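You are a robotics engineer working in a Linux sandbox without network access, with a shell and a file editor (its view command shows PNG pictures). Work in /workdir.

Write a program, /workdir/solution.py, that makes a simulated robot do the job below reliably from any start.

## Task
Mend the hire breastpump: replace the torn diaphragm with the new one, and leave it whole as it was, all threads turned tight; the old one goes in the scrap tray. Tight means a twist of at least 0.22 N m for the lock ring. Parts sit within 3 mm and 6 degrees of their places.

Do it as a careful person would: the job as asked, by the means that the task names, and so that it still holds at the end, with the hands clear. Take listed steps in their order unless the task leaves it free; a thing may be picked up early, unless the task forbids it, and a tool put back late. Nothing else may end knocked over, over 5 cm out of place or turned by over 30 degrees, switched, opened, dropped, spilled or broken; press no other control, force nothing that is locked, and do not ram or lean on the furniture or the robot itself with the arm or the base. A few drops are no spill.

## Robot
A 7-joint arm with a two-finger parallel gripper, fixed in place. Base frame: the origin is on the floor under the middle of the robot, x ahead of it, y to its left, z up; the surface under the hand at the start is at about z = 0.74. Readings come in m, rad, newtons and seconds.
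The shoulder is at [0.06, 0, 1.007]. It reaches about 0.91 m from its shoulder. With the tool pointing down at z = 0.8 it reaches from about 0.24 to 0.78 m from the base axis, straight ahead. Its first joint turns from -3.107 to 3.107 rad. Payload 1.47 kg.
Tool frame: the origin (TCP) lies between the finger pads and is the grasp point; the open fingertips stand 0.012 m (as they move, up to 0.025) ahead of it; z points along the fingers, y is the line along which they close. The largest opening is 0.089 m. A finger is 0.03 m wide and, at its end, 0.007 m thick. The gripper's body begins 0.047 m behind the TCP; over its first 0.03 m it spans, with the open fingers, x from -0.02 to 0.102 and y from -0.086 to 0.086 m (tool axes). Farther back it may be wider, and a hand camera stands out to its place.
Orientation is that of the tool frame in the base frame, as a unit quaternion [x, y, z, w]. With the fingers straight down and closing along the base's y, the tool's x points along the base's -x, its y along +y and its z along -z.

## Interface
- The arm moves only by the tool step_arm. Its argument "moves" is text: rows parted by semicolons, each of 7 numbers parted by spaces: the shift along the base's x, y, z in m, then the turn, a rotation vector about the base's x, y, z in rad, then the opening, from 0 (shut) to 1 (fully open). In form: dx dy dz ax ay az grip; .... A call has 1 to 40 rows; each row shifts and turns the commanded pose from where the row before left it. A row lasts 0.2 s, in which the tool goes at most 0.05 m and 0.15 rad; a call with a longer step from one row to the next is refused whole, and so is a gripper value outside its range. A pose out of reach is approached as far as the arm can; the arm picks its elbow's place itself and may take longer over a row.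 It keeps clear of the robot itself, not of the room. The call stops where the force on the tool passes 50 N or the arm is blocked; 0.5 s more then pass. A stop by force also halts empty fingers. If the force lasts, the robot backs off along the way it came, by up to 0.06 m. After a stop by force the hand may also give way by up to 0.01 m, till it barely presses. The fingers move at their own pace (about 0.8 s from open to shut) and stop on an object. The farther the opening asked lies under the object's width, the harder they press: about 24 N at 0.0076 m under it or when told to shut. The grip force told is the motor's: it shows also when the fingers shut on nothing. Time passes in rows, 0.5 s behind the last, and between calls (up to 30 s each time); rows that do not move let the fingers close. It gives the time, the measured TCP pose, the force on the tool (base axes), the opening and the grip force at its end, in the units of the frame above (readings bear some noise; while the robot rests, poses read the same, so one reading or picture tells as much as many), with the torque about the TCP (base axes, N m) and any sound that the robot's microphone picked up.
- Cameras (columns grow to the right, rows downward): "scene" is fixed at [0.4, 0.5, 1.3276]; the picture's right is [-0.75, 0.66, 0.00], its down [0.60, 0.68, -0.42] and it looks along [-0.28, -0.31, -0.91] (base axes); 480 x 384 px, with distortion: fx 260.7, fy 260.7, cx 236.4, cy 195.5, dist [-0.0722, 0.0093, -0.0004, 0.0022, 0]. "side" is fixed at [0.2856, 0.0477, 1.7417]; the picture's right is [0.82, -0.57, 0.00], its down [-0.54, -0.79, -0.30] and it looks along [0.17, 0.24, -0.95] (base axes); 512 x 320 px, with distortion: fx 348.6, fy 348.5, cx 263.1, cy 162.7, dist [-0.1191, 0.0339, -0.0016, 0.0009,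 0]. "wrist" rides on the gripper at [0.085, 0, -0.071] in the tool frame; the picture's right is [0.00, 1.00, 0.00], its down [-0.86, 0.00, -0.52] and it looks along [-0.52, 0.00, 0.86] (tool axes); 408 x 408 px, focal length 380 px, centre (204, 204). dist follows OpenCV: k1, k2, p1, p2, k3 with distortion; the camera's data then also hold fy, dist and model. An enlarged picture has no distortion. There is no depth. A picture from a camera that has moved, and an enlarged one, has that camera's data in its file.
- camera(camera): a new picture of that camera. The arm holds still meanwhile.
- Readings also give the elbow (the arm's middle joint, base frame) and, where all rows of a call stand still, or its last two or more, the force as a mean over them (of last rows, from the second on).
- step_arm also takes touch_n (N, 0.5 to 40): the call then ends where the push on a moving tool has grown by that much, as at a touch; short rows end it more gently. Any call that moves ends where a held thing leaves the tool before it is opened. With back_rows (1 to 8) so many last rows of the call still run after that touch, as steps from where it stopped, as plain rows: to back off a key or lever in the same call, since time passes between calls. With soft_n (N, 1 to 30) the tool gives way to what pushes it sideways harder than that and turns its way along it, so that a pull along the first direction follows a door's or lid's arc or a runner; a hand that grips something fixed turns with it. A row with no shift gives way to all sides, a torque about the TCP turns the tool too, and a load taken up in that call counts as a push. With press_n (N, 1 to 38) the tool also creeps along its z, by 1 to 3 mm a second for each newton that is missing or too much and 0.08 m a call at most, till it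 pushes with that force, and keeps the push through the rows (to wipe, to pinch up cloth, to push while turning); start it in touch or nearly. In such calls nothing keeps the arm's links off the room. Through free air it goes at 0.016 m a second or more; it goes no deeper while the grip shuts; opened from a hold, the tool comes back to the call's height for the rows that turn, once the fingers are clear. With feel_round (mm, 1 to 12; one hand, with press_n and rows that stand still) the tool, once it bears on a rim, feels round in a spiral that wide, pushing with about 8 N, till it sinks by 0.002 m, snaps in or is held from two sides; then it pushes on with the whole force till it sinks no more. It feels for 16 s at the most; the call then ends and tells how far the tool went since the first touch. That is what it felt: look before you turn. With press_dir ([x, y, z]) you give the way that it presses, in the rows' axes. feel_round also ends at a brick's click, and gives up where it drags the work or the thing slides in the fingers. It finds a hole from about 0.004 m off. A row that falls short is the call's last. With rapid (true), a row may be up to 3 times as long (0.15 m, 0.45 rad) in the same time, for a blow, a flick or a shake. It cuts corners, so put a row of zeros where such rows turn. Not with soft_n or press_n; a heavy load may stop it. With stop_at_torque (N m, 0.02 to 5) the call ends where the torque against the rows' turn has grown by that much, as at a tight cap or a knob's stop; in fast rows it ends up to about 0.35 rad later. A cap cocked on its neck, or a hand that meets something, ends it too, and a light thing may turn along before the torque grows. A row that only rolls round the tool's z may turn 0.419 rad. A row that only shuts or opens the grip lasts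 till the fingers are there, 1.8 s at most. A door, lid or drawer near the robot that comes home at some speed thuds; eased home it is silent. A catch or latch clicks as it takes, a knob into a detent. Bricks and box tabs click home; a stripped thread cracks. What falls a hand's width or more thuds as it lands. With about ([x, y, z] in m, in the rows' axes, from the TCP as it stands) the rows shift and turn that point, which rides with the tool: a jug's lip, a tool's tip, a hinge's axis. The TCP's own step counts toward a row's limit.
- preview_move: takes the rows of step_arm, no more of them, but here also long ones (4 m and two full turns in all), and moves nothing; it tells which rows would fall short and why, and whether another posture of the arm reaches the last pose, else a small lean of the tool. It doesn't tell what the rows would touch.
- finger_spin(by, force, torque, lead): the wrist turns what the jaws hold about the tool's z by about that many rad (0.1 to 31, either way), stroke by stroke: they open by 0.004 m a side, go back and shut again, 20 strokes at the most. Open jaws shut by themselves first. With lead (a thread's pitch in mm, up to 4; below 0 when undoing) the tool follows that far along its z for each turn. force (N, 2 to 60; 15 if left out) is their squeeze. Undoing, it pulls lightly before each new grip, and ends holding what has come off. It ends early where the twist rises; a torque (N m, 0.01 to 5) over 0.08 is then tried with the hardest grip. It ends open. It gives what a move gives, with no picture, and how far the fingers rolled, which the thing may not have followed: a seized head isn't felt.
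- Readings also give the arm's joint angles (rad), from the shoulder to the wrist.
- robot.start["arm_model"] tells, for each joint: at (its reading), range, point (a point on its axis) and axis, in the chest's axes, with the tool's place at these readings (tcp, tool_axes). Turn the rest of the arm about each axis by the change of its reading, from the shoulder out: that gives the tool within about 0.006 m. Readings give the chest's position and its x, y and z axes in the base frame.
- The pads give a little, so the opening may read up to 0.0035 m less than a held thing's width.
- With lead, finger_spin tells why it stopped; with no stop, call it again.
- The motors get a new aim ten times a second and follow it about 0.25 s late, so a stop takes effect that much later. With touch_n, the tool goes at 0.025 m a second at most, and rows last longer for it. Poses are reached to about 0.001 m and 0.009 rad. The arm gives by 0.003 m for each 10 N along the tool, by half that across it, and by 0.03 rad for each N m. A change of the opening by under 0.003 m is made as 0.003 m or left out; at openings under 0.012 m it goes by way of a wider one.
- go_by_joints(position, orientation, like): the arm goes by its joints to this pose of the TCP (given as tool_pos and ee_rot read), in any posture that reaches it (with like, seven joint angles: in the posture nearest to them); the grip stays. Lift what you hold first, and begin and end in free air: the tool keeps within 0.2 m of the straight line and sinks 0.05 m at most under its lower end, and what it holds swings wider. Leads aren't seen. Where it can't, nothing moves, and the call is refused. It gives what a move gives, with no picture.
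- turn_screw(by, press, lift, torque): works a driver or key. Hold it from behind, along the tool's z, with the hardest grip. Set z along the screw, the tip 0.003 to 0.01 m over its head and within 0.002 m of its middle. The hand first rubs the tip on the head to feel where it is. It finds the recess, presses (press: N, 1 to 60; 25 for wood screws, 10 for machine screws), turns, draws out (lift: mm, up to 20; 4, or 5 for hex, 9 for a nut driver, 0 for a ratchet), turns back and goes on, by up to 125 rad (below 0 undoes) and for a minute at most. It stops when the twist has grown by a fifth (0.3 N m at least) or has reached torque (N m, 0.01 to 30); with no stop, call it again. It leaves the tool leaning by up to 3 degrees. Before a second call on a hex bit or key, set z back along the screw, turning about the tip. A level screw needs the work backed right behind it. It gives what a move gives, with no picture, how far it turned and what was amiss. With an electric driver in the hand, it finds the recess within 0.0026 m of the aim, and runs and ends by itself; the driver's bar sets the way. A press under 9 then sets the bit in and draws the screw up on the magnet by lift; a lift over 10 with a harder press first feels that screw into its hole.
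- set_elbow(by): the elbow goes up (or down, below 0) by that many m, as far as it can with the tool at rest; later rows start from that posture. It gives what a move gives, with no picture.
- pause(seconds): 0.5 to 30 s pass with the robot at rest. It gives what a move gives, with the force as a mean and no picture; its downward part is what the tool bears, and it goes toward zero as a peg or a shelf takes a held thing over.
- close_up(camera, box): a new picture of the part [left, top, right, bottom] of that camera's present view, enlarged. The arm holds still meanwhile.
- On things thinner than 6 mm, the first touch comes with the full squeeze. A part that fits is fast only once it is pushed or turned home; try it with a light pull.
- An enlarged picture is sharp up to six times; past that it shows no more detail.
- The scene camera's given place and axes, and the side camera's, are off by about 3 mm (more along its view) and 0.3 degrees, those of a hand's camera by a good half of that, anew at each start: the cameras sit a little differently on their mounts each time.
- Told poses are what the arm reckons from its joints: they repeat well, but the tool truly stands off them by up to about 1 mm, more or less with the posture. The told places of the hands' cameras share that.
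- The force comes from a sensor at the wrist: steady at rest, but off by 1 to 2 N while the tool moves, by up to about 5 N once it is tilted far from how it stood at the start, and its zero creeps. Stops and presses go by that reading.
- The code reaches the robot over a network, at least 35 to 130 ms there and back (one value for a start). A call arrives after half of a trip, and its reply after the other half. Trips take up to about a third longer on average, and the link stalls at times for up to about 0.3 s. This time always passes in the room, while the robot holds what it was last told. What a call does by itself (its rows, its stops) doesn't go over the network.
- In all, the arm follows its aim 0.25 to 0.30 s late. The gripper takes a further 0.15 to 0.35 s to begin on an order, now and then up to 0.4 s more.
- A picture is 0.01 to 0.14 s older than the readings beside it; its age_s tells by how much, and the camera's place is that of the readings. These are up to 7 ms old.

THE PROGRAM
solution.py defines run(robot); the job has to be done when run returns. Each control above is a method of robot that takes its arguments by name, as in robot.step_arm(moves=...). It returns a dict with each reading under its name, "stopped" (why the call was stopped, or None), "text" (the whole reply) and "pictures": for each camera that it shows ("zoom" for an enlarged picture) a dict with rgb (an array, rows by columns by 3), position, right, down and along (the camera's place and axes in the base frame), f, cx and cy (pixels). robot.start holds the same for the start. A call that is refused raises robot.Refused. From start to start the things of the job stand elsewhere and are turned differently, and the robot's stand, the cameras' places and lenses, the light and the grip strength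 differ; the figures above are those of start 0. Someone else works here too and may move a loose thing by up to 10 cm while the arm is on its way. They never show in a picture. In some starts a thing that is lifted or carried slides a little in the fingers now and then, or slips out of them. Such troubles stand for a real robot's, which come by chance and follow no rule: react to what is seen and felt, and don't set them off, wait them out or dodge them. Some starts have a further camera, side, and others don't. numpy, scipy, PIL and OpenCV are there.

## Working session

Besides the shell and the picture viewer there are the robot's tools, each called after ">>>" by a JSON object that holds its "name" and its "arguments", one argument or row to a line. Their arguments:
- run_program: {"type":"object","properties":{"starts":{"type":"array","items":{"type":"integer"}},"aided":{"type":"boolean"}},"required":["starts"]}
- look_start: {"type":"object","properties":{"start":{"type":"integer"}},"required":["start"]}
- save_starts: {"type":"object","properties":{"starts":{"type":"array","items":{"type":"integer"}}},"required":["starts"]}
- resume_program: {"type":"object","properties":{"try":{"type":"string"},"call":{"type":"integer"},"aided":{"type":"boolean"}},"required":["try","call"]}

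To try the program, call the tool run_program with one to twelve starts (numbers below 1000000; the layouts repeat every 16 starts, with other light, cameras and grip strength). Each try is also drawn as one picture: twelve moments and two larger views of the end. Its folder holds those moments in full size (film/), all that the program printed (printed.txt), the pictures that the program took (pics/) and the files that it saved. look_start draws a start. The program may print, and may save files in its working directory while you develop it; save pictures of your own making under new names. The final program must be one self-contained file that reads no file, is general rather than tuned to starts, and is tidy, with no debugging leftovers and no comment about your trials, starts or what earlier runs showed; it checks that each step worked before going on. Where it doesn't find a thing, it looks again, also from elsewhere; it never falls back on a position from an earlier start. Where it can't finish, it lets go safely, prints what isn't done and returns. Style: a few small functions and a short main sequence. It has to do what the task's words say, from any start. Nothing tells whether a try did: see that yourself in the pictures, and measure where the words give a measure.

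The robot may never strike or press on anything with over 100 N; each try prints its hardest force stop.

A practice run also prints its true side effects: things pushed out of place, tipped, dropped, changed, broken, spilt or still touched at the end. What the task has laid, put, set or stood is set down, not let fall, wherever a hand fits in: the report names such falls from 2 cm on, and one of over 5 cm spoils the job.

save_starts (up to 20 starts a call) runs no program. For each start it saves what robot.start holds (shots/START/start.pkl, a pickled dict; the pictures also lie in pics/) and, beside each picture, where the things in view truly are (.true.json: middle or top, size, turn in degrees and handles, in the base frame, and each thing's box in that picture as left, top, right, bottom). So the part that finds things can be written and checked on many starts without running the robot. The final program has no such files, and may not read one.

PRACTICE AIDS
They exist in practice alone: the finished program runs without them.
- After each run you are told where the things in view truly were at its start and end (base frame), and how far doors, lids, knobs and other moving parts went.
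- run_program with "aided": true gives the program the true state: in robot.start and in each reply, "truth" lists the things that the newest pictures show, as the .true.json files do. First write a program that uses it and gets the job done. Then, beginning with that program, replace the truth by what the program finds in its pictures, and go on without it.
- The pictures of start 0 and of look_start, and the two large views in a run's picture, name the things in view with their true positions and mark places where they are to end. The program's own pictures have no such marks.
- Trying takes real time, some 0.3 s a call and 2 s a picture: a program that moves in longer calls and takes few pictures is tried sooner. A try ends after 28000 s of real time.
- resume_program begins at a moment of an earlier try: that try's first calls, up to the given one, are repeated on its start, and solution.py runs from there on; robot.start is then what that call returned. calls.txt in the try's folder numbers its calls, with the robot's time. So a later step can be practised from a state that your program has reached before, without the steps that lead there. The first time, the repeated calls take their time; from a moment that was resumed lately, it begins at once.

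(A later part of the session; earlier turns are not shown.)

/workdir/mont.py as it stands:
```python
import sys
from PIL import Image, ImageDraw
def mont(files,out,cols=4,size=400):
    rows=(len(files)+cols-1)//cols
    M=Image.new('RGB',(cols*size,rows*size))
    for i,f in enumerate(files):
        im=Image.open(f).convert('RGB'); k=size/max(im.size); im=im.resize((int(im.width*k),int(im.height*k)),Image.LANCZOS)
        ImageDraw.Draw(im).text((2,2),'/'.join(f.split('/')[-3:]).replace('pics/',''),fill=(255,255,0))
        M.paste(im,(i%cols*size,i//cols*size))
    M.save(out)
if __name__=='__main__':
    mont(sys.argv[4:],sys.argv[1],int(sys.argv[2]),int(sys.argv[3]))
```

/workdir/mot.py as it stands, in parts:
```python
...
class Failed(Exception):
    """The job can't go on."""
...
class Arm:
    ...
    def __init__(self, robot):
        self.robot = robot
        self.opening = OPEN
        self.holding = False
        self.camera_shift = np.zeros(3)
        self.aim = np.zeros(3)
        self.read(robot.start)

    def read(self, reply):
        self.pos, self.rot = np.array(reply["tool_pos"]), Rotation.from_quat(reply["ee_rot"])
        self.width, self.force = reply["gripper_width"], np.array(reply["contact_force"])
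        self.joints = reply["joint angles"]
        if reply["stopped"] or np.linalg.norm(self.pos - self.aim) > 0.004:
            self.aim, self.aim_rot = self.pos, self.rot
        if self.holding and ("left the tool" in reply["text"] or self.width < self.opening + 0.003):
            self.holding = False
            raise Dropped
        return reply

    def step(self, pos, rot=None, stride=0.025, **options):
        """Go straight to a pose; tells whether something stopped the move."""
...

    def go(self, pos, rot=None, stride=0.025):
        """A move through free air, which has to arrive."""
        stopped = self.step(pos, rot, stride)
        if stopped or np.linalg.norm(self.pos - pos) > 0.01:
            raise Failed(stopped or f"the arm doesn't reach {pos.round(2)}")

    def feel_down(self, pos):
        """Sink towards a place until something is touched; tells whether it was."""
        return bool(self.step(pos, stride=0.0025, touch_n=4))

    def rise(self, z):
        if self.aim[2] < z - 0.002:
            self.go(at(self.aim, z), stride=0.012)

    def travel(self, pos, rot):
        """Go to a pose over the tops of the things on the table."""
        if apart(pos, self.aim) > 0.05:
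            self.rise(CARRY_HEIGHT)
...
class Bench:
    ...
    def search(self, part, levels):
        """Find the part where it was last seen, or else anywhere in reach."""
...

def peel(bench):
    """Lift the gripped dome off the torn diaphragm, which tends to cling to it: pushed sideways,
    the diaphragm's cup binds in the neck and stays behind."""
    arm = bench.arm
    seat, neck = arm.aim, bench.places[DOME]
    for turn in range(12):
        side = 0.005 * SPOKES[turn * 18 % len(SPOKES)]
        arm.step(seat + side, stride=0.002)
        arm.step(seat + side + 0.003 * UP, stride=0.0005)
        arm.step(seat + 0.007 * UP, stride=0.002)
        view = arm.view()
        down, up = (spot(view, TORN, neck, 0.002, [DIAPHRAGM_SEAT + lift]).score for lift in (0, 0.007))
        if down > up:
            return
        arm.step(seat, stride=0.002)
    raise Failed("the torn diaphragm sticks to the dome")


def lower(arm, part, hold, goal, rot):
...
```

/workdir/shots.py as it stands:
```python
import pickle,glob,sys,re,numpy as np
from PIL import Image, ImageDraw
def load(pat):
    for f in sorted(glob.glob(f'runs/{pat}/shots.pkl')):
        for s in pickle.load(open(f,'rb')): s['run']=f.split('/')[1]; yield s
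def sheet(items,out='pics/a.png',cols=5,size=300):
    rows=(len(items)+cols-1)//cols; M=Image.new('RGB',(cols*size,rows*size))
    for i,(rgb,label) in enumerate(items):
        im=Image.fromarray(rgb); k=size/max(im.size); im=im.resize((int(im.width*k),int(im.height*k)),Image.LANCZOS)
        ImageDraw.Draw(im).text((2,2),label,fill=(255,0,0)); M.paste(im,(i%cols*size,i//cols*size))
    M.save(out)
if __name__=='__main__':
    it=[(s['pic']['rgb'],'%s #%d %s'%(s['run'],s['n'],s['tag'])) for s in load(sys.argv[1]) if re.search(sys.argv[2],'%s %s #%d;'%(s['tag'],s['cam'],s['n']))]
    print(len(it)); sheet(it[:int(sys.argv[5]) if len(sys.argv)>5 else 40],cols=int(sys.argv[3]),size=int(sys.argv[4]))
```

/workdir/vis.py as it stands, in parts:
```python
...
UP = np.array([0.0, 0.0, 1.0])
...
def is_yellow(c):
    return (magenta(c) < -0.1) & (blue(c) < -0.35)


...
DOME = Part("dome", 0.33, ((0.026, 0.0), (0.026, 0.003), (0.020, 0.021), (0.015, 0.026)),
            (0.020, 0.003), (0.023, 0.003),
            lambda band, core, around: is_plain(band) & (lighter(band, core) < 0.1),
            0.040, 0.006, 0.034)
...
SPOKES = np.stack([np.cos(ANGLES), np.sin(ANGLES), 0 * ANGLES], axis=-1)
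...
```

```bash
cd /workdir && sed -i "s/ -e 's\/ j\\\\\[\[^\]\]\*\\\\\]\/\/'//" lg; ./lg 019_start3 "^1 " 112
```

```text
    > spot new d .90 err[  1.2 -11.8   .5] tilt0
2  t2 [.4151,-.2045,1.0797] F[-.3,.1,.1] w.0887/0 j[-.7  .1  2.6]
3 go_by_joints t6 [.4934,.0344,1.0796] F[-.1,.0,.0] w.0887/0 j[-.2  .3 -.2]
    > spot new d .99 err[ .6 -1.6  .5] tilt0
    > spot scrap tray .76 err[-. -4.  .] tilt0
6 go_by_joints t8 [.5163,-.2927,1.0797] F[-.2,.2,.3] w.0887/0 j[ .1 -.6  .1]
    > spot scrap tray .93 err[-. -2.  .] tilt0
    > spot lock ring .70 err[-2.  -7.3  .5] tilt0
9 go_by_joints t12 [.4232,.1123,1.0797] F[.0,-.2,.1] w.0887/0 j[ .3  .  -. ]
    > spot lock ring .94 err[ .2 -1.1  .5] tilt0
11  t14 [.3289,.0882,.9114] F[-.1,.1,.0] w.0887/0 j[ .3  .  -. ]
    > spot lock ring .79 err[ .7 -.3  .5] tilt0
13  t18 [.3651,.0708,.9111] F[.1,.1,.1] w.0887/0 j[ .6 -.3 -1.4]
    > spot lock ring .76 err[.8 .7 .5] tilt0
15  t24 [.347,.1273,.9117] F[.3,.2,.0] w.0887/0 j[.1 .3 1.4]
    > spot lock ring .76 err[ .1 -.6  .5] tilt0
17  t27 [.3293,.0903,.911] F[-.4,.2,.3] w.0887/0 j[ .3 -.   . ]
    > spot lock ring .80 err[ .6 -.   .5] tilt0
## grasp lock ring
19  t28 [.3295,.0902,.9113] F[-.1,.1,.2] w.0840/0 j[ .3 -.   . ]
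20  t29 [.3295,.0902,.9113] F[.0,.3,.0] w.0840/0 j[ .3 -.   . ]
    > spot lock ring .81 err[.5 .1 .5] tilt0
22  t30 [.358,.1,.8833] F[-.1,.1,.1] w.0840/0 j[ .3 -.   . ]
23 pause{'seconds': .7} t32 [.3576,.1,.8835] F[-.2,.3,.4] w.0840/0 j[ .3 -.   . ]
    > spot lock ring .64 err[ .5 -.2  .5] tilt0
25  t33 [.3579,.0991,.8643] F[-.1,.1,-.1] w.0840/0 j[ .3 -.   . ]
26 {'touch_n': 6} t35 [.3581,.0997,.8383] F[.0,.2,.2] w.0840/0 j[ .3 -.   . ]
27  t37 [.358,.0997,.8385] F[.2,.2,.3] w.0593/27 j[ .3 -.   . ]
## unscrew 
28 finger_spin{'by': -22,'force': 30,'torque': 1.0,'lead': -3} t88 [.3566,.0999,.8501] F[-.4,.1,-.1] w.0587/27 j[ 1.3 -1.  -3. ] STOP:it has come off its thread and is st
  lock ring [.356,.1,.836] tilt0 yaw-60 rel[ .3  .6 14.1]
## set_down lock ring
29  t90 [.3562,.0997,.9078] F[-.5,.1,.0] w.0587/28 j[ 1.3 -.9 -3. ]
  lock ring [.356,.099,.893] tilt0 yaw-60 rel[ .5 -.2 14.8]
30  t96 [.336,.2869,.9074] F[-.4,.2,.0] w.0587/28 j[ 1.1 -.2  . ]
  lock ring [.336,.287,.893] tilt1 yaw127 rel[ .1 -.1 14.4]
31  t97 [.3364,.2864,.8349] F[.0,.0,.2] w.0587/27 j[ 1.  -.2  . ]
  lock ring [.336,.287,.821] tilt1 yaw127 rel[ .2 -.7 13.9]
  lock ring [.336,.286,.82] tilt1 yaw127 rel[-.5 -.1 14.9]
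  lock ring [.336,.287,.821] tilt1 yaw127 rel[ .2 -.7 13.9]
    > spot_held lock ring .80 err[ .8 -1.2 -.5] tilt1
## lower lock ring
34  t98 [.3577,.3091,.8024] F[-.4,.4,.4] w.0587/28 j[ 1.  -.2 -. ]
  lock ring [.358,.309,.788] tilt1 yaw127 rel[ .2  .2 14.4]
35 {'touch_n': 4} t102 [.3576,.3095,.7631] F[-.4,-.1,.4] w.0587/28 j[ 1.1 -.3 -.1] STOP:stopped in row 19: touch
  lock ring [.358,.31,.749] tilt1 yaw127 rel[ .7 -.1 14.1]
36  t104 [.3577,.3096,.7632] F[-.1,.0,.3] w.0800/0 j[ 1.1 -.3 -.1]
37  t105 [.3577,.3089,.8077] F[-.2,.2,.1] w.0800/0 j[ 1.1 -.3 -. ]
38  t106 [.3367,.2864,.8344] F[-.2,.2,.1] w.0800/0 j[ 1.1 -.3  . ]
    > spot lock ring .95 err[ .3 -.6  .5] tilt0
## grasp dome
40  t107 [.3366,.2867,.8345] F[-.3,.0,.3] w.0640/0 j[ 1.1 -.3 -. ]
41  t109 [.3369,.2869,.9075] F[-.1,.3,.4] w.0640/0 j[ 1.1 -.3  . ]
42  t112 [.3281,.0888,.921] F[.1,.3,.4] w.0640/0 j[ .7 -.4  .2]
    > spot dome .59 err[ .2  .1 -.5] tilt0
44  t113 [.3567,.0985,.9007] F[-.6,.3,.6] w.0640/0 j[ .8 -.4  .2]
45 pause{'seconds': .7} t114 [.3567,.0984,.9007] F[-.2,.0,.4] w.0640/0 j[ .8 -.4  .2]
    > spot dome .53 err[ .7 -.3 -.5] tilt0
47  t115 [.3565,.0985,.8808] F[-.2,.2,.5] w.0640/0 j[ .8 -.5  .2]
48 {'touch_n': 6} t117 [.3566,.0986,.8557] F[.1,.0,.5] w.0640/0 j[ .8 -.5  .2]
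49  t119 [.3569,.0986,.8558] F[1.0,.5,.2] w.0395/27 j[ .8 -.5  .2]
  pump dome [.356,.099,.843] tilt0 yaw-80 rel[-.8 -.6 12.8]
  torn d [.356,.099,.827] tilt0 yaw-80 rel[-.8 -.5 28.8]
## peel 
50  t120 [.3589,.0985,.8561] F[-8.0,1.1,4.4] w.0395/27 j[ .8 -.5  .2]
  pump dome [.358,.099,.844] tilt1 yaw-79 rel[-.6 -.6 12.1]
  torn d [.358,.099,.828] tilt1 yaw-79 rel[-.5 -.5 28.1]
51  t122 [.359,.0984,.8563] F[-5.7,1.9,.0] w.0395/27 j[ .8 -.5  .2]
52  t124 [.3613,.0987,.8656] F[.0,.1,.0] w.0395/27 j[ .8 -.5  .2]
  pump dome [.361,.099,.853] tilt0 yaw-80 rel[-.2 -.4 12.6]
  torn d [.361,.099,.837] tilt0 yaw-80 rel[-.3 -.3 28.6]
    > spot torn d .00 err[-3.3 -.3  4. ] tilt0
    > spot torn d .00 err[-3.3 -.3  4. ] tilt0
54  t126 [.359,.099,.8614] F[-1.7,-2.2,9.6] w.0395/28 j[ .8 -.5  .2]
  pump dome [.358,.099,.849] tilt1 yaw-80 rel[-1.1 -.3 12.4]
  torn d [.359,.099,.833] tilt1 yaw-80 rel[-.3  .  28.4]
55  t127 [.3566,.0991,.8586] F[-.5,-13.0,16.4] w.0391/27 j[ .8 -.5  .2]
  pump dome [.355,.099,.846] tilt7 yaw-81 rel[-1.6 -.4 12.6]
  torn d [.357,.1,.831] tilt7 yaw-81 rel[ .4 -.8 27.6]
56  t129 [.3556,.1004,.8585] F[6.9,-14.9,11.1] w.0391/28 j[ .8 -.4  .2]
  pump dome [.354,.1,.846] tilt7 yaw-81 rel[-1.7 -.3 12.5]
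57  t131 [.3556,.1001,.8583] F[1.9,-4.7,4.2] w.0391/27 j[ .8 -.5  .2]
    > spot torn d .00 err[ 1.7 -1.3 11. ] tilt0
    > spot torn d .00 err[ 1.7 -1.3 11. ] tilt0
59  t132 [.3559,.0998,.8578] F[-3.2,-1.9,9.0] w.0391/27 j[ .8 -.5  .2]
60  t133 [.3562,.0975,.8579] F[-1.0,6.6,5.7] w.0391/27 j[ .8 -.5  .2]
  pump dome [.355,.097,.846] tilt6 yaw-81 rel[-1.4  .2 11.9]
  torn d [.357,.098,.83] tilt6 yaw-81 rel[ .8  .  27.9]
61  t136 [.3563,.097,.8579] F[-4.3,14.9,3.6] w.0391/27 j[ .8 -.5  .2]
62  t137 [.3562,.0975,.8582] F[-.3,4.9,-3.6] w.0391/27 j[ .8 -.5  .2]
    > spot torn d .00 err[ .7  .7 11. ] tilt0
    > spot torn d .00 err[ .7  .7 11. ] tilt0
64  t138 [.3567,.0978,.8582] F[-5.4,2.8,2.0] w.0391/27 j[ .8 -.5  .2]
  pump dome [.356,.098,.846] tilt5 yaw-81 rel[-.5 -.3 12.2]
65  t139 [.3577,.099,.8574] F[-10.7,-3.5,4.7] w.0391/26 j[ .8 -.5  .2]
  pump dome [.356,.099,.845] tilt4 yaw-81 rel[-1.4 -.5 12.4]
66  t142 [.3582,.1,.857] F[-13.8,-8.8,3.4] w.0391/28 j[ .8 -.5  .2]
  pump dome [.357,.1,.845] tilt3 yaw-81 rel[-.8 -.4 12. ]
  torn d [.358,.1,.829] tilt3 yaw-81 rel[ .7 -.1 28. ]
67  t144 [.3646,.1019,.8669] F[-2.1,-.8,.7] w.0391/28 j[ .8 -.5  .2]
  pump dome [.364,.102,.855] tilt5 yaw-81 rel[-.5 -.3 11.9]
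  torn d [.363,.102,.839] tilt5 yaw-81 rel[-1.3 -.5 27.9]
    > spot torn d .00 err[-5.3 -3.3  2. ] tilt0
    > spot torn d .00 err[-5.3 -3.3  2. ] tilt0
69  t146 [.3588,.0992,.8568] F[-.7,.5,2.3] w.0391/27 j[ .8 -.5  .2]
  pump dome [.359,.099,.845] tilt3 yaw-81 rel[ .1  .3 11.8]
  torn d [.358,.099,.829] tilt3 yaw-81 rel[-.9  .  27.8]
70  t147 [.3571,.0993,.857] F[7.9,-.4,-2.1] w.0391/27 j[ .8 -.5  .2]
  pump dome [.357,.1,.845] tilt2 yaw-81 rel[-.  -.7 12. ]
  torn d [.356,.099,.829] tilt2 yaw-81 rel[-1.5 -.1 28. ]
71  t150 [.3544,.0986,.8602] F[10.4,1.4,-.7] w.0391/27 j[ .8 -.5  .2]
  pump dome [.354,.099,.848] tilt5 yaw-82 rel[-.5 -.5 12.2]
```

```bash
cd /workdir && python3 - <<'E'
import shots
it=[(s['pic']['rgb'],'%s #%d'%(s['run'],s['n'])) for s in shots.load('019*') if s['n'] in(46,53,58)]
it+=[(s['pic']['rgb'],'%s %s'%(s['run'],s['tag'])) for s in shots.load('01[23]*') if s['tag']=='nocling'][:3]
shots.sheet(it,cols=3,size=408)
E
grep -h "fell short\|out of reach\|short" runs/*/log.txt | cut -c1-330 | head -4
```

```text
121 step_arm t261 [0.7551, 0.1852, 0.845] F[0.0, -0.4, 0.1] w0.0388/23 j[ 0.2  0.2 -1.6] ['out of reach, approached as far as the arm can: row 2 (row 2: the arm is stretched; short by 0.016 m and 0.0 rad)', 'stops so far: 3, the hardest at 81 N']
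123 step_arm t262 [0.7552, 0.1851, 0.8451] F[-0.1, -0.3, 0.2] w0.0388/23 j[ 0.2  0.2 -1.6] ['out of reach, approached as far as the arm can: row 1 (row 1: the arm is stretched; short by 0.024 m and 0.0 rad)', 'stops so far: 3, the hardest at 81 N']
124 step_arm{'touch_n': 3} t262 [0.7552, 0.1855, 0.845] F[0.1, -0.1, 0.3] w0.0388/23 j[ 0.2  0.2 -1.6] ['out of reach, approached as far as the arm can: row 1 (row 1: the arm is stretched; short by 0.006 m and 0.0 rad)', 'stops so far: 3, the hardest at 81 N']
127 step_arm t264 [0.754, 0.1846, 0.8553] F[0.0, -0.3, 0.4] w0.0388/24 j[ 0.2  0.2 -1.6] ['out of reach, approached as far as the arm can: row 1 (row 1: the arm is stretched; short by 0.009 m and 0.0 rad)', 'stops so far: 3, the hardest at 81 N']
```

View /workdir/pics/a.png

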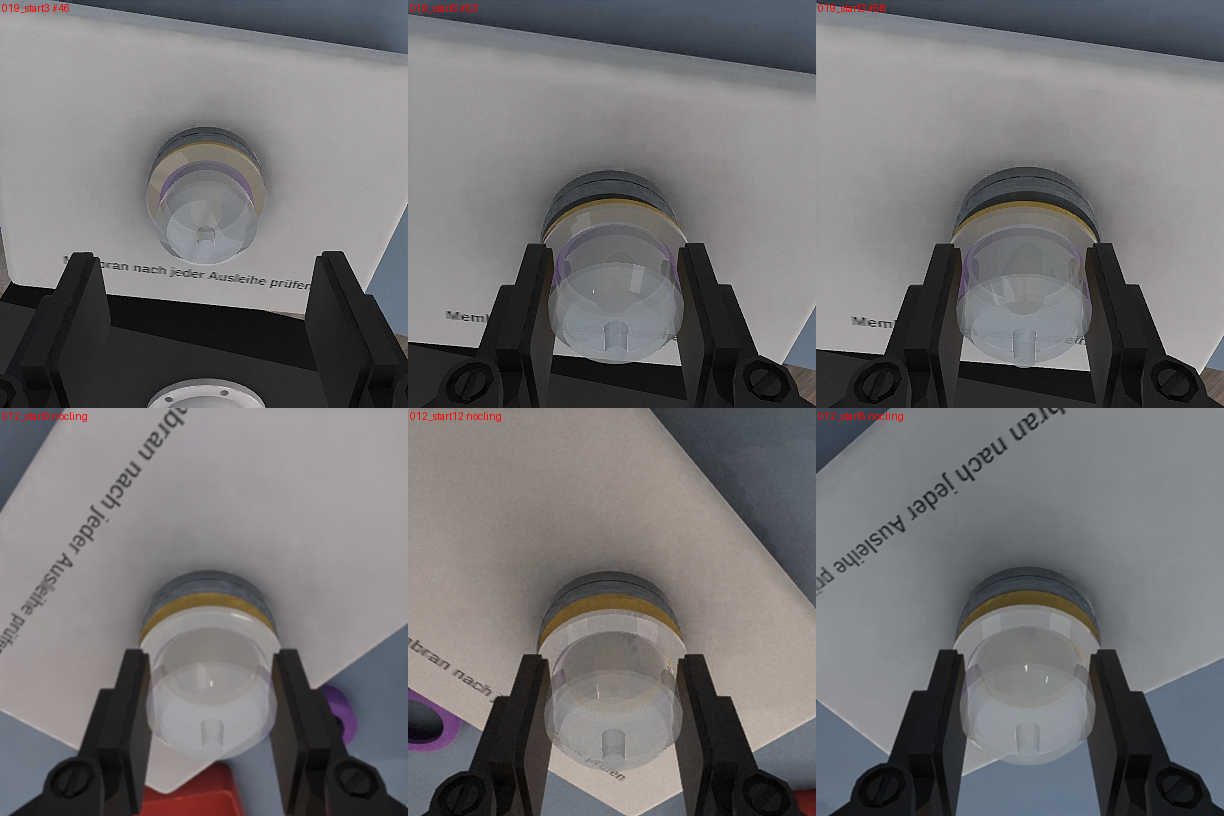

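```bash
cd /workdir && cat runs/016_start4/printed.txt | cut -c1-900; cat > solution.py <<'E'
import numpy as np
def run(robot):
    g=[0.72]; log=[]
    def row(s,**k):
        r=robot.step_arm(moves=';'.join(x+' %.3f'%g[0] for x in s.split(';')),**k)
        T={t['name']:t for t in r['truth']}; a,b=T['pump dome'],T['torn diaphragm']
        log.append('z%.4f F%s w%.4f d%s t%d/%d'%(r['tool_pos'][2],r['contact_force'],r['gripper_width'],np.round(1000*np.subtract(a['centre'],b['centre'])),a['tilt'],b['tilt']))
        return a['centre'][2]-b['centre'][2]>0.0225
    def n(s,k): return ';'.join([s]*k)
    def check(name):
        ok=row(n('0 0 0.004 0 0 0',2)); print(name,ok,log[-1]); row(n('0 0 -0.004 0 0 0',2)); log.clear()
    row(n('0 0 -0.0065 0 0 0',2))
    for h in (18,14,10):
        g[0]=.349; row('0 0 0 0 0 0'); check(h); g[0]=.72; row('0 0 0 0 0 0'); row('0 0 -0.004 0 0 0')
    g[0]=.349; row('0 0 0 0 0 0'); check(6)
    row(n('0 0 0.004 0 0 0',12)); robot.close_up(camera='wrist',box=[120,150,290,320])
    p=robot.camera(camera='scene')['pictures']['scene']; q=np.array([p['right'],p['down'],p['along']])@(np.array([.357,.099,.87])-p['position']); u,v=p['cx']+p['f']*q[0]/q[2],p['cy']+p['f']*q[1]/q[2]
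    robot.close_up(camera='scene',box=[u-30,v-24,u+30,v+24])
E
```

```text
rubtwist False F[-5.0, -2.7, 0.8] T-0.05 dz16 yaw-43/-43 t0/0 | F[-5.0, -2.9, 0.4] T-0.05 dz16 yaw-26/-26 t1/1 | F[-5.1, -1.2, 0.1] T0.05 dz15 yaw-43/-43 t0/0 | F[0.3, -0.1, -0.3] T0.00 dz16 yaw-43/-43 t0/0 | F[0.0, -0.3, -0.3] T0.00 dz16 yaw-43/-43 t0/0
twist False F[0.4, 0.0, 0.7] T0.05 dz16 yaw-43/-43 t0/0 | F[-1.6, -0.8, 2.3] T-0.22 dz16 yaw-43/-43 t0/0 | F[1.2, -0.6, 0.4] T0.39 dz16 yaw-43/-43 t0/0 | F[1.0, 0.5, -2.0] T0.41 dz16 yaw-43/-43 t0/0 | F[-0.1, 0.1, 0.2] T0.00 dz16 yaw-44/-44 t0/0
presstwist False F[-0.9, -1.4, 4.7] T-0.01 dz16 yaw-44/-44 t0/0 | F[-0.2, 0.6, 3.9] T-0.08 dz16 yaw-27/-27 t0/0 | F[0.4, -1.2, 4.6] T0.05 dz16 yaw-44/-44 t0/0 | F[-0.2, -0.2, 0.1] T0.01 dz16 yaw-44/-44 t0/0 | F[0.1, -0.3, -0.3] T0.00 dz16 yaw-44/-44 t0/0
drag True F[-3.1, 0.2, -2.8] T0.02 dz16 yaw-43/-43 t0/1 | F[-1.0, -4.5, -0.8] T0.01 dz16 yaw-44/-44 t0/2 | F[0.0, 0.0, 0.0] T0.00 dz19 yaw-44/-44 t0/0 | F[-0.1, 0.0, -0.1] T0.00 dz20 yaw-44/-44 t0/0 | F[-0.2, 0.3, 0.1] T0.00 dz25 yaw-44/-44 t0/0
```

>>> {"name": "resume_program", "arguments": {
  "try": "019_start3",
  "call": 47,
  "aided": true
}}

```text
start 3: the program ran to its end; ended at 141 s after 23 calls; force stops 0; side effects: hp dome is still touched; picture: runs/020_start3/film.png
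truly, at the start (base frame, m): hire breastpump middle [0.345, 0.097, 0.782], turned -80.0 degrees; new diaphragm middle [0.532, 0.05, 0.754], turned -98.0 degrees; pump dome middle [0.357, 0.099, 0.843], turned -80.0 degrees; lock ring middle [0.357, 0.099, 0.824], turned -80.0 degrees; torn diaphragm middle [0.357, 0.099, 0.827], turned -80.0 degrees; scrap top [0.55, -0.31, 0.744], turned -90.0 degrees; scrap tray middle [0.55, -0.31, 0.754], turned -90.0 degrees; leaflet middle [0.687, -0.005, 0.873], turned -89.0 degrees
truly, at the end (base frame, m): hire breastpump middle [0.345, 0.097, 0.782], turned -80.0 degrees; new diaphragm middle [0.532, 0.05, 0.754], turned -98.0 degrees; pump dome middle [0.357, 0.098, 0.892], turned -80.0 degrees; lock ring middle [0.358, 0.31, 0.748], turned 127.0 degrees; torn diaphragm middle [0.357, 0.099, 0.876], turned -80.0 degrees; scrap top [0.55, -0.31, 0.744], turned -90.0 degrees; leaflet middle [0.687, -0.005, 0.873], turned -89.0 degrees
18 False z0.8760 F[-0.1, 0.0, 0.0] w0.0395 d[ 0.  0. 16.] t0/0
14 False z0.8720 F[-0.1, 0.1, 0.0] w0.0395 d[ 0.  0. 16.] t0/0
10 False z0.8679 F[0.1, 0.3, 0.0] w0.0395 d[ 0.  0. 16.] t0/0
6 False z0.8639 F[0.0, 0.2, 0.3] w0.0395 d[ 0.  0. 16.] t0/0
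```

```bash
cd /workdir && python3 mont.py pics/a.png 3 480 runs/020_start3/pics/*zoom.png runs/002_start0/pics/001_zoom.png
```

```text
(no output)
```

View /workdir/pics/a.png

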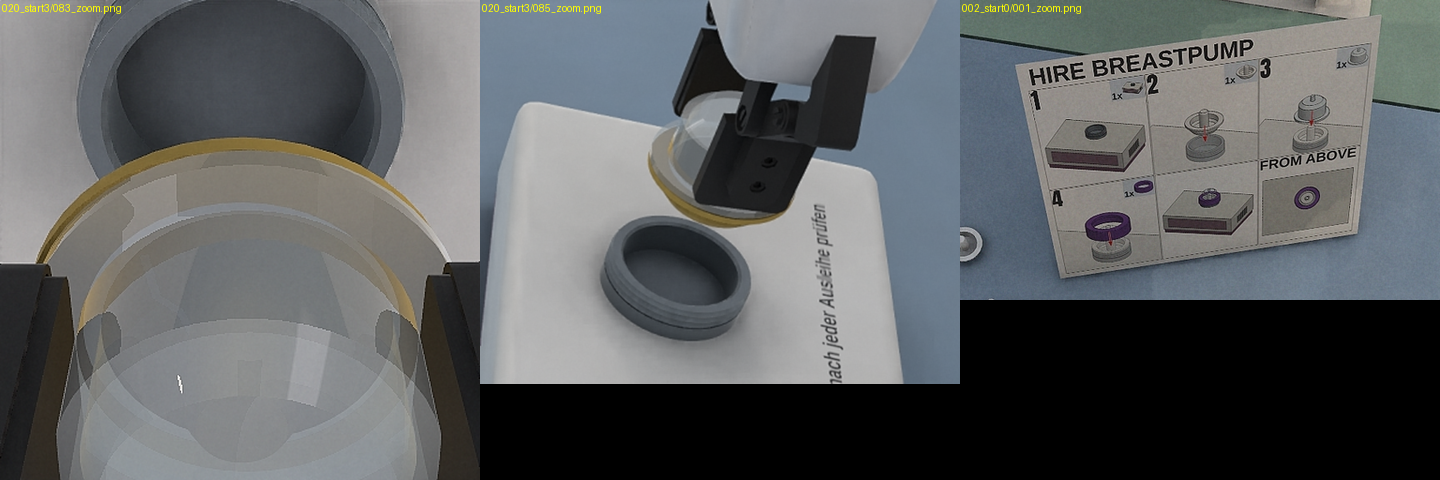

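```bash
cd /workdir && cat > base2.txt <<'E'
import numpy as np
def run(robot):
    g=[0.349]; log=[]; p0=np.array(robot.start['tool_pos'])
    def row(d,k=1,**kw):
        r=robot.step_arm(moves=';'.join(['%f %f %f 0 0 0 %.3f'%(*np.array(d)/1000/k,g[0])]*k),**kw)
        T={t['name']:t for t in r['truth']}; a,b=T['pump dome'],T['torn diaphragm']
        log.append(('p%s F%s d%s t%d/%d'%(np.round(1000*(r['tool_pos']-p0),1).tolist(),r['contact_force'],np.round(1000*np.subtract(a['centre'],b['centre'])).astype(int).tolist(),a['tilt'],b['tilt'])).replace(', ',','))
        return a['centre'][2]-b['centre'][2]>0.0215
    def show(n): print(n,' | '.join(log)); log.clear()
E
cat base2.txt > solution.py; cat >> solution.py <<'E'
    for u in ((1,0),(0,1),(-1,0)):
        u=np.array([*u,0.]); Z=np.array([0,0,1.])
        row(4*u,2)
        for i in range(4): row(0.75*u+2.25*Z,5)
        row(-7*u,3); show(u); row(-9*Z,4); row(-3*Z,3); row(3*Z,2); row(8*Z,3); row(-8*Z,3); show('re')
E
```

```text
(no output)
```

>>> {"name": "resume_program", "arguments": {
  "try": "019_start3",
  "call": 49,
  "aided": true
}}

```text
start 3: the program ran to its end; ended at 164 s after 33 calls; force stops 0; side effects: hp dome is still touched; picture: runs/021_start3/film.png
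truly, at the start (base frame, m): hire breastpump middle [0.345, 0.097, 0.782], turned -80.0 degrees; new diaphragm middle [0.532, 0.05, 0.754], turned -98.0 degrees; pump dome middle [0.357, 0.099, 0.843], turned -80.0 degrees; lock ring middle [0.357, 0.099, 0.824], turned -80.0 degrees; torn diaphragm middle [0.357, 0.099, 0.827], turned -80.0 degrees; scrap top [0.55, -0.31, 0.744], turned -90.0 degrees; scrap tray middle [0.55, -0.31, 0.754], turned -90.0 degrees; leaflet middle [0.687, -0.005, 0.873], turned -89.0 degrees
truly, at the end (base frame, m): hire breastpump middle [0.345, 0.097, 0.782], turned -80.0 degrees; new diaphragm middle [0.532, 0.05, 0.754], turned -98.0 degrees; pump dome middle [0.356, 0.097, 0.846], turned -80.0 degrees; lock ring middle [0.358, 0.31, 0.748], turned 127.0 degrees; torn diaphragm middle [0.358, 0.099, 0.828], turned -81.0 degrees; scrap top [0.55, -0.31, 0.744], turned -90.0 degrees; leaflet middle [0.687, -0.005, 0.873], turned -89.0 degrees
[1. 0. 0.] p[2.0,0.4,0.0] F[-6.5,0.4,4.1] d[0,0,16] t1/0 | p[2.0,0.4,0.3] F[-3.2,0.9,-1.0] d[0,0,16] t1/1 | p[2.6,0.1,2.5] F[-4.5,1.7,-0.9] d[1,0,17] t1/2 | p[5.6,-0.5,7.5] F[-0.3,0.3,0.2] d[4,-1,23] t0/0 | p[6.5,0.0,9.6] F[0.1,0.2,0.1] d[5,0,25] t0/0 | p[-0.4,0.1,9.5] F[0.2,0.2,0.2] d[-2,0,25] t0/0
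re p[-0.4,0.2,1.2] F[-0.1,0.2,0.3] d[-2,-1,17] t0/0 | p[-0.5,0.1,-0.1] F[-2.5,-0.6,5.6] d[-2,0,16] t0/0 | p[-0.4,0.0,0.8] F[-0.1,0.1,0.3] d[-2,0,16] t0/0 | p[-0.4,0.0,9.5] F[0.3,0.0,0.3] d[-2,0,25] t0/0 | p[-0.5,-0.2,0.8] F[-0.1,0.2,0.5] d[-2,-1,16] t0/0
[0. 1. 0.] p[0.1,4.1,1.0] F[0.1,0.1,0.3] d[-2,4,17] t0/0 | p[-0.7,4.9,3.1] F[-0.1,0.4,0.4] d[-2,4,18] t0/0 | p[-0.7,4.9,6.2] F[-0.1,0.1,0.1] d[-2,4,21] t0/0 | p[-0.7,5.1,7.9] F[0.0,0.1,0.1] d[-2,4,23] t0/0 | p[-0.8,6.3,11.5] F[-0.1,0.0,0.2] d[-2,6,27] t0/0 | p[-0.8,-0.9,10.9] F[0.2,0.0,0.0] d[-3,-1,26] t0/0
re p[-0.9,-0.8,1.8] F[-0.2,0.2,0.3] d[-3,-1,17] t0/0 | p[-0.8,-0.7,0.1] F[-0.9,0.1,2.7] d[-2,-1,16] t0/0 | p[-0.6,-0.9,2.0] F[0.2,0.1,0.3] d[-2,-1,17] t0/0 | p[-0.5,-0.6,10.2] F[0.3,0.0,0.2] d[-2,-1,26] t0/0 | p[-0.3,-0.6,2.2] F[-0.1,0.4,0.5] d[-2,-1,18] t0/0
[-1.  0.  0.] p[-4.4,-1.1,2.3] F[0.2,-0.1,0.4] d[-6,-2,18] t0/0 | p[-5.1,-0.5,4.7] F[0.1,0.2,0.3] d[-7,-1,20] t0/0 | p[-6.0,-1.1,7.6] F[0.3,0.3,0.4] d[-8,-2,23] t0/0 | p[-5.9,-1.1,9.6] F[0.0,0.1,0.0] d[-8,-2,25] t0/0 | p[-5.8,-1.0,12.6] F[-0.1,0.2,0.0] d[-8,-2,28] t0/0 | p[0.3,-1.3,12.1] F[0.0,0.2,0.3] d[-1,-2,27] t0/0
re p[0.7,-1.1,3.1] F[0.4,0.2,0.4] d[-1,-2,19] t0/0 | p[0.5,-0.3,0.8] F[0.1,0.2,0.4] d[-1,-1,16] t0/0 | p[0.5,-0.3,2.8] F[-0.3,0.3,0.3] d[-1,-1,18] t0/0 | p[0.1,-0.4,11.9] F[0.1,0.1,0.5] d[-1,-1,27] t0/0 | p[0.3,-1.2,2.8] F[0.1,0.1,0.2] d[-2,-2,18] t0/0
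```

```bash
cd /workdir && cat > ed.py <<'E'
def sub(f,a,b):
    s=open(f).read(); assert s.count(a)==1,(s.count(a),a); open(f,'w').write(s.replace(a,b))
def fn(f,name,new):
    import re
    s=open(f).read(); m=re.search(r'^( *)def %s\('%name,s,re.M); ind=len(m.group(1))
    e=re.search(r'\n\n+(?= {0,%d}\S)|\n*\Z'%ind,s[m.end():]); open(f,'w').write(s[:m.start()]+new.strip('\n')+s[m.end()+e.start():])
E
python3 - <<'E'
from ed import *
M='mot.py'
sub(M,'''        self.aim = np.zeros(3)
        self.read(robot.start)
''','''        self.read(robot.start)
        self.aim, self.aim_rot = self.pos, self.rot
''')
sub(M,'''        if reply["stopped"] or np.linalg.norm(self.pos - self.aim) > 0.004:
''','''        if reply["stopped"] or "out of reach" in reply["text"]:
''')
fn(M,'go','''
    def go(self, pos, rot=None, stride=0.025):
        """A move through free air, which has to arrive. Contacts shift the pose that the robot
        counts its rows from, so this is reckoned anew from where it ends."""
        rot = self.aim_rot if rot is None else rot
        for _ in range(3):
            stopped = self.step(pos, rot, stride)
            if stopped:
                raise Failed(stopped)
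            miss, twist = self.pos - pos, (self.rot * rot.inv()).as_rotvec()
            if np.linalg.norm(miss) < 0.002 and np.linalg.norm(twist) < 0.02:
                self.aim, self.aim_rot = pos + 0.3 * miss, Rotation.from_rotvec(0.3 * twist) * rot
                return
            self.aim, self.aim_rot = self.pos, self.rot
        if np.linalg.norm(miss) > 0.01:
            raise Failed(f"the arm doesn't reach {pos.round(2)}")
''')
fn(M,'peel','''
def peel(bench):
    """Lift the gripped dome off the torn diaphragm, which tends to cling to it. Drawn up at a
    slant, the diaphragm's cup drags on the neck's wall and stays behind."""
    arm = bench.arm
    seat, rot = arm.pos, arm.aim_rot
    near_side = SPOKES[SPOKES @ rot.apply([1, 0, 0]) > 0.8]
    flange = bench.places[DOME] + 0.0252 * near_side
    for side in SPOKES[np.arange(8) * 18 % len(SPOKES)]:
        arm.step(seat + 0.004 * side, stride=0.002)
        arm.step(seat + 0.007 * side + 0.009 * UP, stride=0.0005)
        arm.go(seat + 0.009 * UP, rot, stride=0.002)
        view = arm.view()
        if is_yellow(view.read(view.colours, flange[None])).mean() > 0.7:
            return
        arm.step(seat, stride=0.002)
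    raise Failed("the torn diaphragm sticks to the dome")
''')
E
./mk
```

```text
(no output)
```

>>> {"name": "run_program", "arguments": {
  "starts": [3,4,5,12],
  "aided": true
}}

```text
start 3: the program ran to its end; ended at 296 s after 173 calls; force stops 0; side effects: hp dome is still touched; picture: runs/022_start3/film.png
truly, at the start (base frame, m): hire breastpump middle [0.345, 0.097, 0.782], turned -80.0 degrees; new diaphragm middle [0.532, 0.05, 0.754], turned -98.0 degrees; pump dome middle [0.357, 0.099, 0.843], turned -80.0 degrees; lock ring middle [0.357, 0.099, 0.824], turned -80.0 degrees; torn diaphragm middle [0.357, 0.099, 0.827], turned -80.0 degrees; scrap top [0.55, -0.31, 0.744], turned -90.0 degrees; scrap tray middle [0.55, -0.31, 0.754], turned -90.0 degrees; leaflet middle [0.687, -0.005, 0.873], turned -89.0 degrees
truly, at the end (base frame, m): hire breastpump middle [0.345, 0.097, 0.782], turned -80.0 degrees; new diaphragm middle [0.356, 0.099, 0.827], turned -60.0 degrees; pump dome middle [0.358, 0.099, 0.843], turned -80.0 degrees; lock ring middle [0.357, 0.309, 0.748], turned 125.0 degrees; torn diaphragm middle [0.55, -0.31, 0.758], turned -138.0 degrees; scrap top [0.55, -0.31, 0.744], turned -90.0 degrees; leaflet middle [0.687, -0.005, 0.873], turned -89.0 degrees
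Stopped: the dome doesn't go into its place. Not done: put the dome back, put the lock ring back, tighten the lock ring

start 4: the program ran to its end; ended at 359 s after 158 calls; force stops 0; side effects: none; picture: runs/022_start4/film.png
truly, at the start (base frame, m): hire breastpump middle [0.451, 0.474, 0.782], turned -43.0 degrees; new diaphragm middle [0.334, 0.605, 0.754], turned 147.0 degrees; pump dome middle [0.459, 0.482, 0.843], turned -43.0 degrees; lock ring middle [0.459, 0.483, 0.824], turned -43.0 degrees; torn diaphragm middle [0.459, 0.483, 0.827], turned -43.0 degrees; scrap top [0.75, 0.311, 0.744], turned -45.0 degrees; scrap tray middle [0.75, 0.311, 0.754], turned -45.0 degrees
truly, at the end (base frame, m): hire breastpump middle [0.451, 0.474, 0.782], turned -43.0 degrees; new diaphragm middle [0.459, 0.482, 0.827], turned 17.0 degrees; pump dome middle [0.459, 0.483, 0.843], turned -44.0 degrees; lock ring middle [0.459, 0.483, 0.824], turned -77.0 degrees; torn diaphragm middle [0.75, 0.311, 0.758], turned -68.0 degrees; scrap top [0.75, 0.311, 0.744], turned -45.0 degrees; leaflet middle [0.755, 0.605, 0.873], turned -33.0 degrees; scrap tray middle [0.75, 0.311, 0.754], turned -45.0 degrees
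The pump is mended.

start 5: the program ran to its end; ended at 12 s after 12 calls; force stops 0; side effects: none; picture: runs/022_start5/film.png
truly, at the start (base frame, m): hire breastpump middle [0.505, 0.099, 0.782], turned -134.0 degrees; new diaphragm middle [0.819, 0.355, 0.754], turned 142.0 degrees; pump dome middle [0.514, 0.09, 0.843], turned -134.0 degrees; lock ring middle [0.514, 0.09, 0.824], turned -134.0 degrees; torn diaphragm middle [0.514, 0.09, 0.827], turned -134.0 degrees; scrap top [0.65, -0.26, 0.744], turned -90.0 degrees; scrap tray middle [0.65, -0.26, 0.754], turned -90.0 degrees
truly, at the end (base frame, m): hire breastpump middle [0.505, 0.099, 0.782], turned -134.0 degrees; new diaphragm middle [0.819, 0.355, 0.754], turned 142.0 degrees; pump dome middle [0.514, 0.09, 0.843], turned -134.0 degrees; lock ring middle [0.514, 0.09, 0.824], turned -134.0 degrees; scrap top [0.65, -0.26, 0.744], turned -90.0 degrees; leaflet middle [0.874, -0.033, 0.873], turned -80.0 degrees
Stopped: it found no way there; nothing moved. Not done: find the things, take off the lock ring, take off the dome, scrap the torn diaphragm, seat the new diaphragm, put the dome back, put the lock ring back, tighten the lock ring

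start 12: the program ran to its end; ended at 402 s after 196 calls; force stops 0; side effects: none; picture: runs/022_start12/film.png
truly, at the start (base frame, m): hire breastpump middle [0.551, 0.359, 0.782], turned -9.0 degrees; new diaphragm middle [0.431, 0.517, 0.754], turned 98.0 degrees; pump dome middle [0.553, 0.371, 0.843], turned -9.0 degrees; lock ring middle [0.553, 0.371, 0.824], turned -9.0 degrees; torn diaphragm middle [0.553, 0.371, 0.827], turned -9.0 degrees; scrap top [0.82, 0.24, 0.744], turned -45.0 degrees
truly, at the end (base frame, m): hire breastpump middle [0.551, 0.359, 0.782], turned -9.0 degrees; new diaphragm middle [0.552, 0.372, 0.827], turned 79.0 degrees; pump dome middle [0.552, 0.372, 0.843], turned -11.0 degrees; lock ring middle [0.553, 0.371, 0.824], turned -19.0 degrees; torn diaphragm middle [0.821, 0.24, 0.758], turned -28.0 degrees; scrap top [0.821, 0.24, 0.744], turned -45.0 degrees; leaflet middle [0.737, 0.572, 0.873], turned -49.0 degrees; scrap tray middle [0.821, 0.24, 0.754], turned -45.0 degrees
The pump is mended.
```

```bash
cd /workdir && cat > sm <<'E'
#!/usr/bin/env python3
# sm RUNGLOB : one-line flow summary per run
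import re,glob,sys
for f in sorted(glob.glob('runs/%s/log.txt'%sys.argv[1])):
    o=[];j3=0;fm=0;tag=''
    for l in open(f).read().split('\n'):
        m=re.search(r' j\[([^]]*)\]',l)
        if m: j3=max(j3,abs(float(m.group(1).split()[1])))
        if l.startswith('##'):
            w=l.split(); tag=w[1]
            if tag not in('set_down','unscrew'): o.append({'grasp':'G','lower':'L'}.get(w[1],w[1])+(w[2][0].replace('l','r') if len(w)>2 and tag=='grasp' else ''))
        elif 'feel_round' in l: o.append('feel')
        elif 'left the tool' in l: o.append('DROP#'+l.split()[0])
        elif 'REFUSED' in l: o.append('REFUSED#'+l.split()[0])
        elif 'go_by' in l: o.append('^')
        elif tag=='peel' and 'camera{' in l: o.append('.')
        elif tag=='lower' and 'touch_n' in l: o.append('t' if 'STOP' in l else 'notouch')
        elif 'STOP' in l and 'spin' not in l: o.append('STOP#'+l.split()[0])
    print(f.split('/')[1],'j3=%.1f'%j3,' '.join(o).replace('L t','Lt'))
E
chmod +x sm; ./sm '022*'; python3 an.py '022*' 6; ./lg 022_start5 "^1 " 30; grep -n "lower dome" runs/022_start3/log.txt | head -2; ./lg 022_start3 "^14[0-9] " 36
```

```text
022_start12 j3=1.1 ^ ^ ^ Gr Lt Gd peel . Lt Gt Lt Gn Lt Gd Lt Gd Lt Gd Lt Gr Lt tighten
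022_start3 j3=1.0 ^ ^ ^ Gr Lt Gd peel . Lt Gt Lt Gn DROP#98 ^ Gn DROP#114 ^ Gn Lt feel Gd Lt Lt Lt Lt
022_start4 j3=0.7 ^ ^ ^ Gr Lt Gd peel . Lt Gt Lt Gn Lt feel Gd Lt Gr Lt tighten
022_start5 j3=0.5 ^ ^ ^ REFUSED#12
    > spot new d .88 err[ 8.  -6.2  .5] tilt0
2  t2 [.4402,-.302,1.0799] F[-.2,-.1,-.6] w.0888/0 j[-.8  .1  2.5]
3 go_by_joints t6 [.7153,.2981,1.0803] F[-.3,-.1,.2] w.0888/0 j[.4 .  . ]
  leaflet [.874,-.033,.873] tilt0 yaw-80
    > spot new d .99 err[ 1.5 -2.5  .5] tilt0
    > spot scrap tray .93 err[-.  4.  .] tilt0
6 go_by_joints t8 [.6126,-.2407,1.0799] F[.3,.2,.0] w.0888/0 j[-.4 -.1 -. ]
    > spot scrap tray .93 err[-. -2.  .] tilt0
    > spot lock ring .68 err[259.7   7.    .5] tilt0
9 go_by_joints t11 [.734,.0932,1.0803] F[-.1,.0,.1] w.0888/0 j[-.3  .5  .1]
    > spot lock ring .00 err[259.7   7.    .5] tilt0
    > spot lock ring .00 err[-454.   -90.   -75.5] tilt0
12 go_by_joints REFUSED it found no way there; nothing moved
106:## lower dome
254:## lower dome
140  t247 [.3294,.0894,.9072] F[.4,.3,.4] w.0640/0 j[ .2  .1 -.1]
141  t250 [.4185,-.0852,.9076] F[.5,.4,.4] w.0640/0 j[-.1 -.1  . ]
142  t251 [.4181,-.0837,.834] F[.2,.1,.2] w.0640/0 j[-.1 -.1  . ]
    > spot dome .60 err[ .4 -.5  . ] tilt0
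144  t252 [.4477,-.0897,.8146] F[.3,.4,.6] w.0640/0 j[-.1 -.1 -. ]
145 pause{'seconds': .7} t253 [.4479,-.0903,.8145] F[.2,.2,.2] w.0640/0 j[-.1 -.1 -. ]
    > spot dome .68 err[ 1.  -.9  . ] tilt0
147  t254 [.4479,-.091,.7946] F[.1,.2,.6] w.0640/0 j[-.1 -.1 -. ]
148 {'touch_n': 6} t256 [.4485,-.0907,.7699] F[.2,.1,.3] w.0640/0 j[-.1 -.1 -. ]
149  t258 [.4485,-.0907,.7701] F[.3,.0,.2] w.0395/28 j[-.1 -.1 -. ]
## set_down dome new d
150  t261 [.4484,-.0909,.9076] F[.4,.1,.0] w.0395/27 j[-.1 -.1  . ]
  pump dome [.447,-.091,.894] tilt0 yaw-111 rel[-1.3  .4 13.6]
151  t264 [.328,.0897,.9079] F[.6,.2,.1] w.0395/28 j[ .2  .1 -.1]
  pump dome [.327,.089,.895] tilt0 yaw-80 rel[-1.1  .3 12.9]
    > spot new d .97 err[ .5 -.4 -.5] tilt0
    > spot_held dome .30 err[-1.  -1.1 -6.2] tilt6
## lower dome
154  t265 [.3593,.0995,.9021] F[.1,.1,.1] w.0395/27 j[ .2  .1 -.1]
  pump dome [.358,.099,.889] tilt0 yaw-80 rel[-1.4  .  13.1]
155 {'touch_n': 4} t270 [.3598,.099,.8563] F[.1,.0,.7] w.0395/27 j[ .2  .1 -.1] STOP:stopped in row 20: touch
  pump dome [.359,.099,.843] tilt0 yaw-80 rel[-.7 -.3 13.3]
156  t271 [.3591,.099,.908] F[.2,.2,.0] w.0395/28 j[ .2  .1 -.1]
  pump dome [.358,.099,.895] tilt0 yaw-80 rel[-1.  -.4 13. ]
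157  t272 [.3269,.0895,.908] F[.5,-.1,.0] w.0395/27 j[ .2  .1 -.1]
  pump dome [.326,.089,.895] tilt0 yaw-80 rel[-1.   .3 13. ]
    > spot new d .97 err[ .4 -.1 -.5] tilt0
    > spot_held dome .29 err[-1.1 -.6 -5.6] tilt6
## lower dome
160  t274 [.3594,.0999,.9022] F[.1,.2,-.2] w.0395/28 j[ .2  .1 -.1]
  pump dome [.358,.1,.889] tilt0 yaw-80 rel[-1.3 -.6 13.2]
161 {'touch_n': 4} t279 [.359,.0997,.8564] F[.4,.2,.6] w.0395/27 j[ .2  .1 -.1] STOP:stopped in row 20: touch
  pump dome [.358,.1,.843] tilt0 yaw-80 rel[-.9 -.6 13.4]
162  t280 [.3586,.0997,.9076] F[.2,.0,.4] w.0395/27 j[ .2  .1 -.1]
  pump dome [.358,.1,.895] tilt0 yaw-80 rel[-.5 -.5 12.6]
163  t281 [.3271,.0892,.908] F[.4,.2,.1] w.0395/27 j[ .2  .1 -.1]Traceback (most recent call last):
  File "/workdir/an.py", line 16, in <module>
    m=re.match(r'\s+([a-z ]+) (\[.*?\]) tilt(\d+) yaw(-?\d+)( rel\[(.*)\])?',l); n=m.group(1); p=np.array(eval(m.group(2)))
                                                                                   ^^^^^^^
AttributeError: 'NoneType' object has no attribute 'group'
```

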